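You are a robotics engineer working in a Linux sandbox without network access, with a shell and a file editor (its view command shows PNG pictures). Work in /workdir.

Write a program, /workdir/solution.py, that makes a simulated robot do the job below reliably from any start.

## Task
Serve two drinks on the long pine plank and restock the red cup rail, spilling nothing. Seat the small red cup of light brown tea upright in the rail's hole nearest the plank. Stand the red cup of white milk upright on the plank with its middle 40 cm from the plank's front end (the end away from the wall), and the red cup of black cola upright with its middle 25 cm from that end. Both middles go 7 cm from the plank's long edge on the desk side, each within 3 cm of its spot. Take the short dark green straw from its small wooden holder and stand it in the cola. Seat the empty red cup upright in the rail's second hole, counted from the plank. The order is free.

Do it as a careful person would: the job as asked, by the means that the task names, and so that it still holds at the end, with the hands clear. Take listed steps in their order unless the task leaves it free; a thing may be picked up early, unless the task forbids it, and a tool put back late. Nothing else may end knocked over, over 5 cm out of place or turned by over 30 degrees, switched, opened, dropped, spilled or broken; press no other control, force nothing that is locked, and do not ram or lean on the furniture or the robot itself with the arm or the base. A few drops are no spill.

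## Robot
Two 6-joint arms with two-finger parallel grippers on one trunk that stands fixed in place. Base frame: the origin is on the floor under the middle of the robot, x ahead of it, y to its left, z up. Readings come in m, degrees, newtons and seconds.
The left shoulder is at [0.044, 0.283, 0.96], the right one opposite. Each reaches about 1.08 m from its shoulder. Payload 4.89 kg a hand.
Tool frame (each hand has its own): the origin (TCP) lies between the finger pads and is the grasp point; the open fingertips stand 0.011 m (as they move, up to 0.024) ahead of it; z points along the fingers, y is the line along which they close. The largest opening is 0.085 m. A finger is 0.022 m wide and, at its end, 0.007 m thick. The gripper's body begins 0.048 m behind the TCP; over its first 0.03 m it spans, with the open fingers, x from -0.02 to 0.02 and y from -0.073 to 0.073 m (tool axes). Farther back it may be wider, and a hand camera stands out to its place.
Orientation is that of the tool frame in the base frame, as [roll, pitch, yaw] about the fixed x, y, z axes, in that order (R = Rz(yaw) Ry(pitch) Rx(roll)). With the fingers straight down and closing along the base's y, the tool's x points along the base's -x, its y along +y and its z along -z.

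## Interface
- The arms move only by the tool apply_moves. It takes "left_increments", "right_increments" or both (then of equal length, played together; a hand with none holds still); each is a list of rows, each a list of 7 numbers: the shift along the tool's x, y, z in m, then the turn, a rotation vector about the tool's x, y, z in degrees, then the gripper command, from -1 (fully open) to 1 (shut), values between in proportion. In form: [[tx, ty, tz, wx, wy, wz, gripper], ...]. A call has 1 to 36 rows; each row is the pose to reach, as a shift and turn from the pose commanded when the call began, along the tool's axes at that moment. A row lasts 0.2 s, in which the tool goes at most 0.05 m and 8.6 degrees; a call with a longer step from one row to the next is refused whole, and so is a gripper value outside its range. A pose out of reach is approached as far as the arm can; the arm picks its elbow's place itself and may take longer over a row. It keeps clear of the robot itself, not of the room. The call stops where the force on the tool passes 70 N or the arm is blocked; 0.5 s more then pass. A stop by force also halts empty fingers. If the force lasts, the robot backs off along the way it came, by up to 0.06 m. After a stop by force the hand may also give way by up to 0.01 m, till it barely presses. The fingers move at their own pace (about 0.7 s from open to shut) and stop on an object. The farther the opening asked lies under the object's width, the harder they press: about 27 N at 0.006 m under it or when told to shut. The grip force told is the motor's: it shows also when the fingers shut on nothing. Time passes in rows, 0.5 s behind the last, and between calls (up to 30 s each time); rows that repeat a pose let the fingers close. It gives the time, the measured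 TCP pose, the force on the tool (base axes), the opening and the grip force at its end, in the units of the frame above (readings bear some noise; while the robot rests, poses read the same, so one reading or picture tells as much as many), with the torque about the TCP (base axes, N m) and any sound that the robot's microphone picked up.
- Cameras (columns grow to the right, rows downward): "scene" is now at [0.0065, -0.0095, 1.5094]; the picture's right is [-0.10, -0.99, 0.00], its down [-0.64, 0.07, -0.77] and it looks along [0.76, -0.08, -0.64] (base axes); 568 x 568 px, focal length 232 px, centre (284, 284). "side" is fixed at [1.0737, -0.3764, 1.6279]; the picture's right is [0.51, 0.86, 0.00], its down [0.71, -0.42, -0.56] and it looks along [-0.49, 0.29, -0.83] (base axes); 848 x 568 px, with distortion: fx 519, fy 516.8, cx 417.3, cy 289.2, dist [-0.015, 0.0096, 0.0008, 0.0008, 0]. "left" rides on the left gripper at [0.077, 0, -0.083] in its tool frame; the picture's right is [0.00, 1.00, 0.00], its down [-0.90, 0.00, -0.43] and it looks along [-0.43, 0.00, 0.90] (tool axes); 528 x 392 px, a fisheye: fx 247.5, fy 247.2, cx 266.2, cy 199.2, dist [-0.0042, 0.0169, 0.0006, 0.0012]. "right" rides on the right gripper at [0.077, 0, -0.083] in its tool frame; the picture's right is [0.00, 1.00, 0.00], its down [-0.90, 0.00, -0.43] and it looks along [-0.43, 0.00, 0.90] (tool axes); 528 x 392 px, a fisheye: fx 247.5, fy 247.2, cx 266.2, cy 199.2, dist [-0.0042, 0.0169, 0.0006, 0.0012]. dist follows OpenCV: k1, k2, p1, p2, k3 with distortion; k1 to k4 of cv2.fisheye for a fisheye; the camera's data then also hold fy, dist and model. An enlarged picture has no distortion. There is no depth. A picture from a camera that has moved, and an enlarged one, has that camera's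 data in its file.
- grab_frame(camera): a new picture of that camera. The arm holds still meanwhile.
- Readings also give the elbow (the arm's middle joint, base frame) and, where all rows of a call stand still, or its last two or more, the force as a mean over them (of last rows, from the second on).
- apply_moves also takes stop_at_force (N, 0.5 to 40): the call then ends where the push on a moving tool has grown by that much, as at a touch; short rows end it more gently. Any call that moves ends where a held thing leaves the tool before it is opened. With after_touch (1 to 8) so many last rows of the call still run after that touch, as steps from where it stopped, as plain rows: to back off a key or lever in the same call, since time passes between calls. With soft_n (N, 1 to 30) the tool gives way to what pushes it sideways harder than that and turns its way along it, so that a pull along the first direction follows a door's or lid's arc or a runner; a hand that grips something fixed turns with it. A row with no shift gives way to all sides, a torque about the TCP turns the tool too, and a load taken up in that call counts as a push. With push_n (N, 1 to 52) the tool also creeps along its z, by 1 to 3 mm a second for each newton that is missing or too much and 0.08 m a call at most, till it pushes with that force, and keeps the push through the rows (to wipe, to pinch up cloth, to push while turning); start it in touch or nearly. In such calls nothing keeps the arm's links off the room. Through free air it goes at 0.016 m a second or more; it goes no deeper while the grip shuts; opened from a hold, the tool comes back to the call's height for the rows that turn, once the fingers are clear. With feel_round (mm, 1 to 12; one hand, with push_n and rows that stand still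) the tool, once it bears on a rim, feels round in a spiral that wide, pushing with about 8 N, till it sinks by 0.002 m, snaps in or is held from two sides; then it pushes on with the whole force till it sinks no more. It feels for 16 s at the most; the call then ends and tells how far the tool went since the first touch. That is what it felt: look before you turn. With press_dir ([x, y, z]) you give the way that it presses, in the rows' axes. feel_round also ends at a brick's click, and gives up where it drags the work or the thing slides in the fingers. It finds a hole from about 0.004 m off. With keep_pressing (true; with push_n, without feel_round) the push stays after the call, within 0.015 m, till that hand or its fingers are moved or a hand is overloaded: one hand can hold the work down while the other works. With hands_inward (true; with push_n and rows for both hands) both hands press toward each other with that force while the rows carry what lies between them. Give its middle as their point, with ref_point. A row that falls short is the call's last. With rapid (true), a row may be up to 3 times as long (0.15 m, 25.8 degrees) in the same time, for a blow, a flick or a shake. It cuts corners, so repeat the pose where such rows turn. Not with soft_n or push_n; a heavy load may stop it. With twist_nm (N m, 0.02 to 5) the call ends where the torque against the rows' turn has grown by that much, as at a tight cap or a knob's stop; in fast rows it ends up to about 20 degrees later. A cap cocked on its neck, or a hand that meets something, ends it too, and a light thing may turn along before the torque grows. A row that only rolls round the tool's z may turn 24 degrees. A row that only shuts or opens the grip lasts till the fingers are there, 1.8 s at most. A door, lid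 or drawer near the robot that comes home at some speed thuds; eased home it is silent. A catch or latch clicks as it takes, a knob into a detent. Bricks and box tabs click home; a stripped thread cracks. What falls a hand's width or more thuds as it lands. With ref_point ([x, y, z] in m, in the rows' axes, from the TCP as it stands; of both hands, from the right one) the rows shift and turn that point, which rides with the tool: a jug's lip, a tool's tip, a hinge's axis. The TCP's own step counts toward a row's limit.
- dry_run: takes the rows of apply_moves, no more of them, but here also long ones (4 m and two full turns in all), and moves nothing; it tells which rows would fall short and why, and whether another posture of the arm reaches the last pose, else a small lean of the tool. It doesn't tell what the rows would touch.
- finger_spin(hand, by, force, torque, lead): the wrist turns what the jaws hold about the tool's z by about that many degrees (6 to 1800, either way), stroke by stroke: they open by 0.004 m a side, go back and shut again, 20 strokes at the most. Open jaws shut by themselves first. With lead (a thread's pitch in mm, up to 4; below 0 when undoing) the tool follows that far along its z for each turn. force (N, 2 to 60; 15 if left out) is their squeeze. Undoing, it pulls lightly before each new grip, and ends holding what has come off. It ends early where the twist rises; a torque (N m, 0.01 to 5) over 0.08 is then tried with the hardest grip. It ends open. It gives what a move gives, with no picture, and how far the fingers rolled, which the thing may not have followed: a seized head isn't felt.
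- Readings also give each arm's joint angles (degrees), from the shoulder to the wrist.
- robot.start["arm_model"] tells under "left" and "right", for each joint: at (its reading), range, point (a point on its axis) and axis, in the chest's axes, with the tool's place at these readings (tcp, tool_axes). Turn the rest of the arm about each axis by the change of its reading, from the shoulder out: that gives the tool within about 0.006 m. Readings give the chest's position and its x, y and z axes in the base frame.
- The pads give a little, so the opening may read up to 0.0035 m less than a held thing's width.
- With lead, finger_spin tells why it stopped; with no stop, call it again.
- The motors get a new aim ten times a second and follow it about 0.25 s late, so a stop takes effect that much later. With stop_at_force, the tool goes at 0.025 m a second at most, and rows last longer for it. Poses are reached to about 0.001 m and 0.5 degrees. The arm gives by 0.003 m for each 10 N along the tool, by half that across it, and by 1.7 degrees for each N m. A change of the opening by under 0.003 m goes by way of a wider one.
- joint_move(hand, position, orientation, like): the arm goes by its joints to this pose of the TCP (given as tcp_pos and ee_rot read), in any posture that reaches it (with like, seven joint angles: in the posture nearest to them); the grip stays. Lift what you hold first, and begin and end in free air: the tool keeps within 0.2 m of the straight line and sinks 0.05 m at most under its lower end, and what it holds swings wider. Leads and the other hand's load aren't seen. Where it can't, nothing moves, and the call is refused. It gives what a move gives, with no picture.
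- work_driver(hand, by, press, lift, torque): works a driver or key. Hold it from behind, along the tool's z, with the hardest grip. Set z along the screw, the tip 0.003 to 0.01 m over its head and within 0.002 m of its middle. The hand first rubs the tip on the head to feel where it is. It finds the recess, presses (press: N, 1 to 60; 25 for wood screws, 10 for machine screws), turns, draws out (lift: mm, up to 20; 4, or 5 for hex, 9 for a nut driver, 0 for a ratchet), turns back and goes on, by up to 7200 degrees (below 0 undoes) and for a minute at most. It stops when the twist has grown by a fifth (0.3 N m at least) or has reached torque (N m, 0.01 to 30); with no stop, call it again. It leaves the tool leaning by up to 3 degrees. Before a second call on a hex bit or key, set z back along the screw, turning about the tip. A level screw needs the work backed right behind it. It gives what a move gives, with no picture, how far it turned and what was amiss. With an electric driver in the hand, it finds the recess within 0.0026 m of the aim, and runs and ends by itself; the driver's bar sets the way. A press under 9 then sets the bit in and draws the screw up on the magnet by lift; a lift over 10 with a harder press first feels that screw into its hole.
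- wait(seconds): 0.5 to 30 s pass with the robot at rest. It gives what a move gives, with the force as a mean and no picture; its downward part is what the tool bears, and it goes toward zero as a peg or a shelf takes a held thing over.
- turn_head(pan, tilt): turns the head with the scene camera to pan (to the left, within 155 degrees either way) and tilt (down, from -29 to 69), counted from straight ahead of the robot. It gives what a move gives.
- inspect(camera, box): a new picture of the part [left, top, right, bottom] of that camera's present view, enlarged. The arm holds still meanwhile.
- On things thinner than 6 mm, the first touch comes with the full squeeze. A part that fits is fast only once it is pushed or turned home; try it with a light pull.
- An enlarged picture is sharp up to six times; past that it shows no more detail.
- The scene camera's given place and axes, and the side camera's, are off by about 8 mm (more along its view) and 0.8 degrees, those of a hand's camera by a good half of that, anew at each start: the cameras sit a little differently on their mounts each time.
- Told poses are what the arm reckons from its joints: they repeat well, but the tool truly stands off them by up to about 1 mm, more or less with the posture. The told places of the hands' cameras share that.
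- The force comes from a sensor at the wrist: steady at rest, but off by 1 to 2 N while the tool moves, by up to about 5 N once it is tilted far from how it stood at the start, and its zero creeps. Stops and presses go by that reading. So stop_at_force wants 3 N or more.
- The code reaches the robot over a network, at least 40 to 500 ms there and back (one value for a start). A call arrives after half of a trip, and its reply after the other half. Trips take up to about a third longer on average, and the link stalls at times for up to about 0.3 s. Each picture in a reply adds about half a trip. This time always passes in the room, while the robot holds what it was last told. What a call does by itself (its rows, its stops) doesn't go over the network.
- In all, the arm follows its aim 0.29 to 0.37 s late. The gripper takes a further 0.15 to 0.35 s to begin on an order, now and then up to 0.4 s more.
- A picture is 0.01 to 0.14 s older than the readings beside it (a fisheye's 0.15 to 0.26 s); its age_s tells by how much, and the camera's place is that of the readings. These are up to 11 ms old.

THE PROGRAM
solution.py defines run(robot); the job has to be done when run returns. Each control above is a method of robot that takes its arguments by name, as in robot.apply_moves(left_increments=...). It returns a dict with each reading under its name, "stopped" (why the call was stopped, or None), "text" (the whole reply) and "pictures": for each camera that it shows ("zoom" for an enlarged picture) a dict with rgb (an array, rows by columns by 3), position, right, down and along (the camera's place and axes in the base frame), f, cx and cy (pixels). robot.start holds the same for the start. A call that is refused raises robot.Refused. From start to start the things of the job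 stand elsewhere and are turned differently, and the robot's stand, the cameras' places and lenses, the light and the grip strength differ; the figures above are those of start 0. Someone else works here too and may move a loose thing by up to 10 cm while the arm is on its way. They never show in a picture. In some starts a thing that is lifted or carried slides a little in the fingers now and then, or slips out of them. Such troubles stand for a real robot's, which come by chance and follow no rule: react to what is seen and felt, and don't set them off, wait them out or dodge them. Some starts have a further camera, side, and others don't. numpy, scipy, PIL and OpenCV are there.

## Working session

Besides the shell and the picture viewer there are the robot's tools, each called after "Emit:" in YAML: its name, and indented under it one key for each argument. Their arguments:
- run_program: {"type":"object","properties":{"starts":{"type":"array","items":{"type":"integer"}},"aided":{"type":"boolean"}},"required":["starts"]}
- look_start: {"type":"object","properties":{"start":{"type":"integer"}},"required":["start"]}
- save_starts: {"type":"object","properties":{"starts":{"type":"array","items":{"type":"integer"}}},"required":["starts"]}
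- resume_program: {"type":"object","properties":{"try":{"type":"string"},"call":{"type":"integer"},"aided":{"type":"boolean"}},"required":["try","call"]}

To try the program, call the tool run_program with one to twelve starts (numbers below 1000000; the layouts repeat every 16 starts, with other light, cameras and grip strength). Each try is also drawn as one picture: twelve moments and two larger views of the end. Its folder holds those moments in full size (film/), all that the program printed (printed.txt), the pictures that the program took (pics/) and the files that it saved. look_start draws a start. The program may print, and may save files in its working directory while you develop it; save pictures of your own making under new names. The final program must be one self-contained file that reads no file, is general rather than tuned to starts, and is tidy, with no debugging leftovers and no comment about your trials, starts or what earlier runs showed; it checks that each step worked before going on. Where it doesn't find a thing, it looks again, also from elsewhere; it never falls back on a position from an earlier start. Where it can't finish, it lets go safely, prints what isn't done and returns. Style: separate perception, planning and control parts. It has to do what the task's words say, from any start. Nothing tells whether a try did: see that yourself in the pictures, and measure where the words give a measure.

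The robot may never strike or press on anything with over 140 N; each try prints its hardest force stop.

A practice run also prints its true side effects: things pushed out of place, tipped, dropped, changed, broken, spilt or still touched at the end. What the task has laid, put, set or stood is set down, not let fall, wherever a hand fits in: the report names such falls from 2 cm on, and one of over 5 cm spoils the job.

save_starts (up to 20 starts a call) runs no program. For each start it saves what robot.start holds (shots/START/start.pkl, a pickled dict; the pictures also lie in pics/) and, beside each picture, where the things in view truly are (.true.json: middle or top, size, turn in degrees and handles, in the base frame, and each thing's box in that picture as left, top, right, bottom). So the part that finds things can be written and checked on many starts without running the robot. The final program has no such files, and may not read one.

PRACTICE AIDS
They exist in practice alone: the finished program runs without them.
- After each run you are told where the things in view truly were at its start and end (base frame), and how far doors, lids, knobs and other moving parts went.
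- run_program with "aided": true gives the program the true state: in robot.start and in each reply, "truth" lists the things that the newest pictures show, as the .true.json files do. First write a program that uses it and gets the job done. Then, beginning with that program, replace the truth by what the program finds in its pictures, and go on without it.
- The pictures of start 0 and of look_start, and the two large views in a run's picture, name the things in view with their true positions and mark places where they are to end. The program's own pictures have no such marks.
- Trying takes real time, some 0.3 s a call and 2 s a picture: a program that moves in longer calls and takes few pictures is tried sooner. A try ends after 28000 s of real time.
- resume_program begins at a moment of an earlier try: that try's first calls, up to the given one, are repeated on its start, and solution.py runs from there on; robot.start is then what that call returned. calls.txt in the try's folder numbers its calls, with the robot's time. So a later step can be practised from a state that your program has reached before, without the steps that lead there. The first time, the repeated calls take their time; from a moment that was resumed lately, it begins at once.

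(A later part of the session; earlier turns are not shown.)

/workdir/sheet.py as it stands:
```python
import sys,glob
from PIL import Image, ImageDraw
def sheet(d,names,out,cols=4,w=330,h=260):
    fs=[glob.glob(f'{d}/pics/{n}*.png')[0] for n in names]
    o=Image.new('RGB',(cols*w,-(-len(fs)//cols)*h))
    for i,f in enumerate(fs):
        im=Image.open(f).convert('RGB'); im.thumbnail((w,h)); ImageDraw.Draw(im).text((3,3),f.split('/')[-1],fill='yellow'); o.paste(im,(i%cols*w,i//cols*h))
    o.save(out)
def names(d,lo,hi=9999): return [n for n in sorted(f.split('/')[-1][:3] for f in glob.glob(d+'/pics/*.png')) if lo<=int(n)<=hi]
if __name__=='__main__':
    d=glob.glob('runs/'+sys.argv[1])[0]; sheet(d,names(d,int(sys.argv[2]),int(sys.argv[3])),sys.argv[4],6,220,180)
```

Emit:
run_program:
  starts: [176,177,178,179,180,181,182,183,184,185,186,187]

```text
start 176: the program ran to its end; ended at 401 s after 264 calls; force stops 0; side effects: none; picture: runs/066_start176/film.png
truly, at the start (base frame, m): blue-marked cup middle [0.601, -0.274, 0.832], turned -116.0 degrees; fourth cup rail hole top [0.567, -0.115, 0.775], turned -90.0 degrees; cup middle [0.569, -0.022, 0.799], turned 10.0 degrees; serving plank top [0.8, -0.23, 0.808], turned -90.0 degrees; cup middle [0.563, 0.066, 0.799], turned -40.0 degrees; short stirring straw middle [0.671, 0.175, 0.791], turned -50.0 degrees; cup middle [0.726, 0.007, 0.774], turned 129.0 degrees; third cup rail hole top [0.569, -0.022, 0.775], turned -90.0 degrees; straw holder middle [0.668, 0.179, 0.764], turned -50.0 degrees
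truly, at the end (base frame, m): blue-marked cup middle [0.568, -0.116, 0.799], turned -116.0 degrees; fourth cup rail hole top [0.567, -0.115, 0.775], turned -90.0 degrees; cup middle [0.903, -0.23, 0.832], turned 12.0 degrees; serving plank top [0.8, -0.23, 0.808], turned -90.0 degrees; cup middle [0.752, -0.23, 0.832], turned -38.0 degrees; short stirring straw middle [0.752, -0.229, 0.847], turned -39.0 degrees; cup middle [0.569, -0.022, 0.799], turned 126.0 degrees; third cup rail hole top [0.569, -0.022, 0.775], turned -90.0 degrees
truly, parts that move: tripod head knob turns from 0 (shut) to 270 (open) degrees: 0 at the start, 0 to 0 on the way, 0 at the end; tripod head plate turns from 0 (shut) to 180 (open) degrees: 0 at the start, 0 to 0 on the way, 0 at the end
Setback: the empty cup is not seen under the hand.
All done.

start 177: the program ran to its end; ended at 397 s after 243 calls; force stops 0; side effects: none; picture: runs/066_start177/film.png
truly, at the start (base frame, m): blue-marked cup middle [0.649, -0.148, 0.832], turned 139.0 degrees; fourth cup rail hole top [0.567, -0.065, 0.775], turned -90.0 degrees; cup middle [0.569, 0.028, 0.799], turned 10.0 degrees; serving plank top [0.8, -0.18, 0.808], turned -90.0 degrees; cup middle [0.563, 0.116, 0.799], turned -40.0 degrees; short stirring straw middle [0.671, 0.225, 0.791], turned -50.0 degrees; cup middle [0.754, 0.077, 0.774], turned -37.0 degrees; third cup rail hole top [0.569, 0.028, 0.775], turned -90.0 degrees; straw holder middle [0.668, 0.229, 0.764], turned -50.0 degrees
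truly, at the end (base frame, m): blue-marked cup middle [0.566, -0.066, 0.799], turned 140.0 degrees; fourth cup rail hole top [0.567, -0.065, 0.775], turned -90.0 degrees; cup middle [0.901, -0.181, 0.832], turned 12.0 degrees; serving plank top [0.8, -0.18, 0.808], turned -90.0 degrees; cup middle [0.751, -0.18, 0.832], turned -40.0 degrees; short stirring straw middle [0.747, -0.187, 0.843], turned -26.0 degrees; cup middle [0.569, 0.027, 0.799], turned -36.0 degrees; third cup rail hole top [0.569, 0.028, 0.775], turned -90.0 degrees
truly, parts that move: tripod head plate turns from 0 (shut) to 180 (open) degrees: 0 at the start, 0 to 0 on the way, 0 at the end; hole punch lever turns from 0 (shut) to 20 (open) degrees: -0 at the start, -0 to -0 on the way, -0 at the end; tripod head knob turns from 0 (shut) to 270 (open) degrees: 0 at the start, 0 to 0 on the way, 0 at the end; binder cover turns from 0 (shut) to 175 (open) degrees: -0 at the start, -0 to -0 on the way, -0 at the end
All done.

start 178: the program ran to its end; ended at 380 s after 247 calls; force stops 0; side effects: none; picture: runs/066_start178/film.png
truly, at the start (base frame, m): blue-marked cup middle [0.637, -0.16, 0.832], turned -73.0 degrees; fourth cup rail hole top [0.567, -0.065, 0.775], turned -90.0 degrees; cup middle [0.569, 0.028, 0.799], turned 10.0 degrees; serving plank top [0.8, -0.18, 0.808], turned -90.0 degrees; cup middle [0.563, 0.116, 0.799], turned -40.0 degrees; short stirring straw middle [0.671, 0.225, 0.791], turned -50.0 degrees; cup middle [0.748, 0.07, 0.774], turned 147.0 degrees; third cup rail hole top [0.569, 0.028, 0.775], turned -90.0 degrees; straw holder middle [0.668, 0.229, 0.764], turned -50.0 degrees
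truly, at the end (base frame, m): blue-marked cup middle [0.567, -0.065, 0.799], turned -73.0 degrees; fourth cup rail hole top [0.567, -0.065, 0.775], turned -90.0 degrees; cup middle [0.902, -0.18, 0.832], turned 13.0 degrees; serving plank top [0.8, -0.18, 0.808], turned -90.0 degrees; cup middle [0.752, -0.18, 0.832], turned -39.0 degrees; short stirring straw middle [0.746, -0.185, 0.843], turned -75.0 degrees; cup middle [0.569, 0.027, 0.799], turned 146.0 degrees; third cup rail hole top [0.569, 0.028, 0.775], turned -90.0 degrees
truly, parts that move: tripod head plate turns from 0 (shut) to 180 (open) degrees: 0 at the start, 0 to 0 on the way, 0 at the end; hole punch lever turns from 0 (shut) to 20 (open) degrees: -0 at the start, -0 to -0 on the way, -0 at the end; tripod head knob turns from 0 (shut) to 270 (open) degrees: 0 at the start, 0 to 0 on the way, 0 at the end; binder cover turns from 0 (shut) to 175 (open) degrees: -0 at the start, -0 to -0 on the way, -0 at the end
All done.

start 179: the program ran to its end; ended at 366 s after 230 calls; force stops 0; side effects: none; picture: runs/066_start179/film.png
truly, at the start (base frame, m): blue-marked cup middle [0.543, -0.176, 0.832], turned 10.0 degrees; fourth cup rail hole top [0.467, -0.065, 0.775], turned -90.0 degrees; cup middle [0.469, 0.028, 0.799], turned 10.0 degrees; serving plank top [0.7, -0.18, 0.808], turned -90.0 degrees; cup middle [0.463, 0.116, 0.799], turned -40.0 degrees; short stirring straw middle [0.571, 0.225, 0.791], turned -50.0 degrees; cup middle [0.643, 0.068, 0.774], turned -80.0 degrees; third cup rail hole top [0.469, 0.028, 0.775], turned -90.0 degrees; straw holder middle [0.568, 0.229, 0.764], turned -50.0 degrees
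truly, at the end (base frame, m): blue-marked cup middle [0.467, -0.066, 0.799], turned 11.0 degrees; fourth cup rail hole top [0.467, -0.065, 0.775], turned -90.0 degrees; cup middle [0.801, -0.18, 0.832], turned 10.0 degrees; serving plank top [0.7, -0.18, 0.808], turned -90.0 degrees; cup middle [0.652, -0.18, 0.832], turned -39.0 degrees; short stirring straw middle [0.653, -0.18, 0.847], turned -40.0 degrees; cup middle [0.47, 0.027, 0.799], turned -80.0 degrees; third cup rail hole top [0.469, 0.028, 0.775], turned -90.0 degrees
truly, parts that move: tripod head knob turns from 0 (shut) to 270 (open) degrees: 0 at the start, 0 to 0 on the way, 0 at the end; tripod head plate turns from 0 (shut) to 180 (open) degrees: 0 at the start, 0 to 0 on the way, 0 at the end
All done.

start 180: the program ran to its end; ended at 404 s after 244 calls; force stops 0; side effects: none; picture: runs/066_start180/film.png
truly, at the start (base frame, m): blue-marked cup middle [0.61, -0.164, 0.832], turned -146.0 degrees; fourth cup rail hole top [0.567, -0.065, 0.775], turned -90.0 degrees; cup middle [0.569, 0.028, 0.799], turned 10.0 degrees; serving plank top [0.8, -0.18, 0.808], turned -90.0 degrees; cup middle [0.563, 0.116, 0.799], turned -40.0 degrees; short stirring straw middle [0.671, 0.225, 0.791], turned -50.0 degrees; cup middle [0.743, 0.069, 0.774], turned -86.0 degrees; third cup rail hole top [0.569, 0.028, 0.775], turned -90.0 degrees; straw holder middle [0.668, 0.229, 0.764], turned -50.0 degrees
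truly, at the end (base frame, m): blue-marked cup middle [0.567, -0.067, 0.799], turned -145.0 degrees; fourth cup rail hole top [0.567, -0.065, 0.775], turned -90.0 degrees; cup middle [0.901, -0.181, 0.832], turned 11.0 degrees; serving plank top [0.8, -0.18, 0.808], turned -90.0 degrees; cup middle [0.751, -0.181, 0.832], turned -40.0 degrees; short stirring straw middle [0.751, -0.181, 0.847], turned -37.0 degrees; cup middle [0.569, 0.027, 0.799], turned -87.0 degrees; third cup rail hole top [0.569, 0.028, 0.775], turned -90.0 degrees
truly, parts that move: tripod head knob turns from 0 (shut) to 270 (open) degrees: 0 at the start, 0 to 0 on the way, 0 at the end; tripod head plate turns from 0 (shut) to 180 (open) degrees: 0 at the start, 0 to 0 on the way, 0 at the end; hole punch lever turns from 0 (shut) to 20 (open) degrees: -0 at the start, -0 to -0 on the way, -0 at the end
All done.

start 181: the program ran to its end; ended at 365 s after 231 calls; force stops 0; side effects: none; picture: runs/066_start181/film.png
truly, at the start (base frame, m): blue-marked cup middle [0.603, -0.192, 0.832], turned 4.0 degrees; fourth cup rail hole top [0.517, -0.115, 0.775], turned -90.0 degrees; cup middle [0.519, -0.022, 0.799], turned 10.0 degrees; serving plank top [0.75, -0.23, 0.808], turned -90.0 degrees; cup middle [0.513, 0.066, 0.799], turned -40.0 degrees; short stirring straw middle [0.621, 0.175, 0.791], turned -50.0 degrees; cup middle [0.73, 0.02, 0.774], turned -90.0 degrees; third cup rail hole top [0.519, -0.022, 0.775], turned -90.0 degrees; straw holder middle [0.618, 0.179, 0.764], turned -50.0 degrees; usb connector middle [0.838, 0.203, 0.755], turned -74.0 degrees; barrel connector middle [0.842, 0.248, 0.755], turned -115.0 degrees
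truly, at the end (base frame, m): blue-marked cup middle [0.517, -0.115, 0.799], turned 5.0 degrees; fourth cup rail hole top [0.517, -0.115, 0.775], turned -90.0 degrees; cup middle [0.851, -0.231, 0.832], turned 12.0 degrees; serving plank top [0.75, -0.23, 0.808], turned -90.0 degrees; cup middle [0.702, -0.23, 0.832], turned -39.0 degrees; short stirring straw middle [0.703, -0.229, 0.847], turned -38.0 degrees; cup middle [0.519, -0.023, 0.799], turned -89.0 degrees; third cup rail hole top [0.519, -0.022, 0.775], turned -90.0 degrees
truly, parts that move: tripod head plate turns from 0 (shut) to 180 (open) degrees: 0 at the start, 0 to 0 on the way, 0 at the end; tripod head knob turns from 0 (shut) to 270 (open) degrees: 0 at the start, 0 to 0 on the way, 0 at the end
All done.

start 182: the program ran to its end; ended at 359 s after 242 calls; force stops 0; side effects: none; picture: runs/066_start182/film.png
truly, at the start (base frame, m): blue-marked cup middle [0.649, -0.205, 0.832], turned -102.0 degrees; fourth cup rail hole top [0.567, -0.065, 0.775], turned -90.0 degrees; cup middle [0.569, 0.028, 0.799], turned 10.0 degrees; serving plank top [0.8, -0.18, 0.808], turned -90.0 degrees; cup middle [0.563, 0.116, 0.799], turned -40.0 degrees; short stirring straw middle [0.671, 0.225, 0.791], turned -50.0 degrees; cup middle [0.752, 0.087, 0.774], turned 172.0 degrees; third cup rail hole top [0.569, 0.028, 0.775], turned -90.0 degrees; straw holder middle [0.668, 0.229, 0.764], turned -50.0 degrees
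truly, at the end (base frame, m): blue-marked cup middle [0.567, -0.066, 0.799], turned -102.0 degrees; fourth cup rail hole top [0.567, -0.065, 0.775], turned -90.0 degrees; cup middle [0.901, -0.18, 0.832], turned 11.0 degrees; serving plank top [0.8, -0.18, 0.808], turned -90.0 degrees; cup middle [0.752, -0.181, 0.832], turned -39.0 degrees; short stirring straw middle [0.751, -0.18, 0.847], turned -37.0 degrees; cup middle [0.569, 0.027, 0.799], turned 175.0 degrees; third cup rail hole top [0.569, 0.028, 0.775], turned -90.0 degrees
truly, parts that move: tripod head knob turns from 0 (shut) to 270 (open) degrees: 0 at the start, 0 to 0 on the way, 0 at the end; tripod head plate turns from 0 (shut) to 180 (open) degrees: 0 at the start, 0 to 0 on the way, 0 at the end; hole punch lever turns from 0 (shut) to 20 (open) degrees: -0 at the start, -0 to -0 on the way, -0 at the end
All done.

start 183: the program ran to its end; ended at 391 s after 238 calls; force stops 0; side effects: none; picture: runs/066_start183/film.png
truly, at the start (base frame, m): blue-marked cup middle [0.653, -0.19, 0.832], turned -112.0 degrees; fourth cup rail hole top [0.567, -0.115, 0.775], turned -90.0 degrees; cup middle [0.569, -0.022, 0.799], turned 10.0 degrees; serving plank top [0.8, -0.23, 0.808], turned -90.0 degrees; cup middle [0.563, 0.066, 0.799], turned -40.0 degrees; short stirring straw middle [0.671, 0.175, 0.791], turned -50.0 degrees; cup middle [0.731, 0.019, 0.774], turned -23.0 degrees; third cup rail hole top [0.569, -0.022, 0.775], turned -90.0 degrees; straw holder middle [0.668, 0.179, 0.764], turned -50.0 degrees
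truly, at the end (base frame, m): blue-marked cup middle [0.567, -0.116, 0.799], turned -113.0 degrees; fourth cup rail hole top [0.567, -0.115, 0.775], turned -90.0 degrees; cup middle [0.902, -0.23, 0.832], turned 12.0 degrees; serving plank top [0.8, -0.23, 0.808], turned -90.0 degrees; cup middle [0.752, -0.23, 0.832], turned -38.0 degrees; short stirring straw middle [0.752, -0.229, 0.847], turned -39.0 degrees; cup middle [0.568, -0.022, 0.799], turned -19.0 degrees; third cup rail hole top [0.569, -0.022, 0.775], turned -90.0 degrees
truly, parts that move: tripod head knob turns from 0 (shut) to 270 (open) degrees: 0 at the start, 0 to 0 on the way, 0 at the end; tripod head plate turns from 0 (shut) to 180 (open) degrees: 0 at the start, 0 to 0 on the way, 0 at the end
All done.

start 184: the program ran to its end; ended at 371 s after 247 calls; force stops 0; side effects: none; picture: runs/066_start184/film.png
truly, at the start (base frame, m): blue-marked cup middle [0.633, -0.154, 0.832], turned 148.0 degrees; fourth cup rail hole top [0.567, -0.065, 0.775], turned -90.0 degrees; cup middle [0.569, 0.028, 0.799], turned 10.0 degrees; serving plank top [0.8, -0.18, 0.808], turned -90.0 degrees; cup middle [0.563, 0.116, 0.799], turned -40.0 degrees; short stirring straw middle [0.671, 0.225, 0.791], turned -50.0 degrees; cup middle [0.72, 0.084, 0.774], turned -58.0 degrees; third cup rail hole top [0.569, 0.028, 0.775], turned -90.0 degrees; straw holder middle [0.668, 0.229, 0.764], turned -50.0 degrees; usb connector middle [0.888, 0.253, 0.755], turned -74.0 degrees; barrel connector middle [0.892, 0.298, 0.755], turned -115.0 degrees
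truly, at the end (base frame, m): blue-marked cup middle [0.567, -0.066, 0.799], turned 147.0 degrees; fourth cup rail hole top [0.567, -0.065, 0.775], turned -90.0 degrees; cup middle [0.901, -0.181, 0.832], turned 11.0 degrees; serving plank top [0.8, -0.18, 0.808], turned -90.0 degrees; cup middle [0.751, -0.181, 0.832], turned -40.0 degrees; short stirring straw middle [0.759, -0.186, 0.843], turned -18.0 degrees; cup middle [0.568, 0.027, 0.799], turned -59.0 degrees; third cup rail hole top [0.569, 0.028, 0.775], turned -90.0 degrees
truly, parts that move: tripod head knob turns from 0 (shut) to 270 (open) degrees: 0 at the start, 0 to 0 on the way, 0 at the end; tripod head plate turns from 0 (shut) to 180 (open) degrees: 0 at the start, 0 to 0 on the way, 0 at the end; hole punch lever turns from 0 (shut) to 20 (open) degrees: -0 at the start, -0 to -0 on the way, -0 at the end; binder cover turns from 0 (shut) to 175 (open) degrees: -0 at the start, -0 to -0 on the way, -0 at the end
All done.

start 185: the program ran to its end; ended at 366 s after 230 calls; force stops 0; side effects: none; picture: runs/066_start185/film.png
truly, at the start (base frame, m): blue-marked cup middle [0.537, -0.159, 0.832], turned -142.0 degrees; fourth cup rail hole top [0.467, -0.015, 0.775], turned -90.0 degrees; cup middle [0.469, 0.078, 0.799], turned 10.0 degrees; serving plank top [0.7, -0.13, 0.808], turned -90.0 degrees; cup middle [0.463, 0.166, 0.799], turned -40.0 degrees; short stirring straw middle [0.571, 0.275, 0.791], turned -50.0 degrees; cup middle [0.694, 0.112, 0.774], turned -129.0 degrees; third cup rail hole top [0.469, 0.078, 0.775], turned -90.0 degrees; straw holder middle [0.568, 0.279, 0.764], turned -50.0 degrees; usb connector middle [0.788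, 0.303, 0.755], turned -74.0 degrees; barrel connector middle [0.792, 0.348, 0.755], turned -115.0 degrees
truly, at the end (base frame, m): blue-marked cup middle [0.467, -0.016, 0.799], turned -142.0 degrees; fourth cup rail hole top [0.467, -0.015, 0.775], turned -90.0 degrees; cup middle [0.802, -0.13, 0.832], turned 12.0 degrees; serving plank top [0.7, -0.13, 0.808], turned -90.0 degrees; cup middle [0.652, -0.13, 0.832], turned -39.0 degrees; short stirring straw middle [0.658, -0.125, 0.843], turned -56.0 degrees; cup middle [0.469, 0.077, 0.799], turned -127.0 degrees; third cup rail hole top [0.469, 0.078, 0.775], turned -90.0 degrees
truly, parts that move: tripod head knob turns from 0 (shut) to 270 (open) degrees: 0 at the start, 0 to 0 on the way, 0 at the end; tripod head plate turns from 0 (shut) to 180 (open) degrees: 0 at the start, 0 to 0 on the way, 0 at the end
All done.

start 186: the program ran to its end; ended at 405 s after 231 calls; force stops 0; side effects: none; picture: runs/066_start186/film.png
truly, at the start (base frame, m): blue-marked cup middle [0.603, -0.131, 0.832], turned 95.0 degrees; fourth cup rail hole top [0.517, -0.065, 0.775], turned -90.0 degrees; cup middle [0.519, 0.028, 0.799], turned 10.0 degrees; serving plank top [0.75, -0.18, 0.808], turned -90.0 degrees; cup middle [0.513, 0.116, 0.799], turned -40.0 degrees; short stirring straw middle [0.621, 0.225, 0.791], turned -50.0 degrees; cup middle [0.752, 0.062, 0.774], turned 93.0 degrees; third cup rail hole top [0.519, 0.028, 0.775], turned -90.0 degrees; straw holder middle [0.618, 0.229, 0.764], turned -50.0 degrees; usb connector middle [0.838, 0.253, 0.755], turned -74.0 degrees; barrel connector middle [0.842, 0.298, 0.755], turned -115.0 degrees
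truly, at the end (base frame, m): blue-marked cup middle [0.517, -0.066, 0.799], turned 94.0 degrees; fourth cup rail hole top [0.517, -0.065, 0.775], turned -90.0 degrees; cup middle [0.852, -0.18, 0.832], turned 12.0 degrees; serving plank top [0.75, -0.18, 0.808], turned -90.0 degrees; cup middle [0.702, -0.18, 0.832], turned -39.0 degrees; short stirring straw middle [0.702, -0.181, 0.847], turned -39.0 degrees; cup middle [0.52, 0.028, 0.799], turned 95.0 degrees; third cup rail hole top [0.519, 0.028, 0.775], turned -90.0 degrees
truly, parts that move: tripod head plate turns from 0 (shut) to 180 (open) degrees: 0 at the start, 0 to 0 on the way, 0 at the end; tripod head knob turns from 0 (shut) to 270 (open) degrees: 0 at the start, 0 to 0 on the way, 0 at the end
All done.

start 187: the program ran to its end; ended at 357 s after 231 calls; force stops 0; side effects: none; picture: runs/066_start187/film.png
truly, at the start (base frame, m): blue-marked cup middle [0.552, -0.151, 0.832], turned 0.0 degrees; fourth cup rail hole top [0.467, -0.065, 0.775], turned -90.0 degrees; cup middle [0.469, 0.028, 0.799], turned 10.0 degrees; serving plank top [0.7, -0.18, 0.808], turned -90.0 degrees; cup middle [0.463, 0.116, 0.799], turned -40.0 degrees; short stirring straw middle [0.571, 0.225, 0.791], turned -50.0 degrees; cup middle [0.626, 0.055, 0.774], turned 26.0 degrees; third cup rail hole top [0.469, 0.028, 0.775], turned -90.0 degrees; straw holder middle [0.568, 0.229, 0.764], turned -50.0 degrees; usb connector middle [0.788, 0.253, 0.755], turned -74.0 degrees; barrel connector middle [0.792, 0.298, 0.755], turned -115.0 degrees
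truly, at the end (base frame, m): blue-marked cup middle [0.467, -0.066, 0.799], turned -7.0 degrees; fourth cup rail hole top [0.467, -0.065, 0.775], turned -90.0 degrees; cup middle [0.801, -0.181, 0.832], turned 12.0 degrees; serving plank top [0.7, -0.18, 0.808], turned -90.0 degrees; cup middle [0.651, -0.181, 0.832], turned -39.0 degrees; short stirring straw middle [0.65, -0.188, 0.843], turned -11.0 degrees; cup middle [0.469, 0.027, 0.799], turned 27.0 degrees; third cup rail hole top [0.469, 0.028, 0.775], turned -90.0 degrees
truly, parts that move: tripod head knob turns from 0 (shut) to 270 (open) degrees: 0 at the start, 0 to 0 on the way, 0 at the end; tripod head plate turns from 0 (shut) to 180 (open) degrees: 0 at the start, 0 to 0 on the way, 0 at the end
All done.
```

```bash
cd /workdir && cmp solution.py runs/066_start176/solution.py && cmp solution.py final.py && echo same && python3 - <<'E'
from sheet import *
d='runs/066_start176'; n=names(d,0)[-24:]
sheet(d,n,'v_176.png',6,220,180)
E
```

```text
same
```

View /workdir/v_176.png

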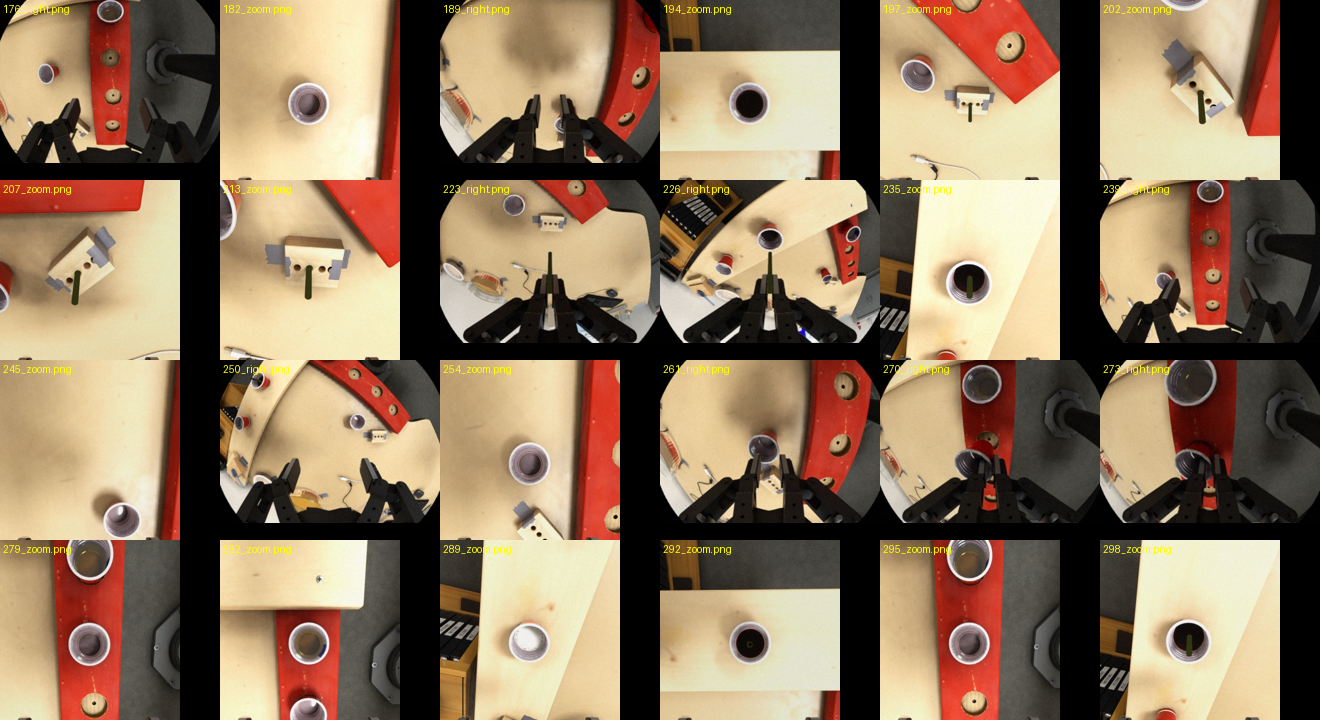

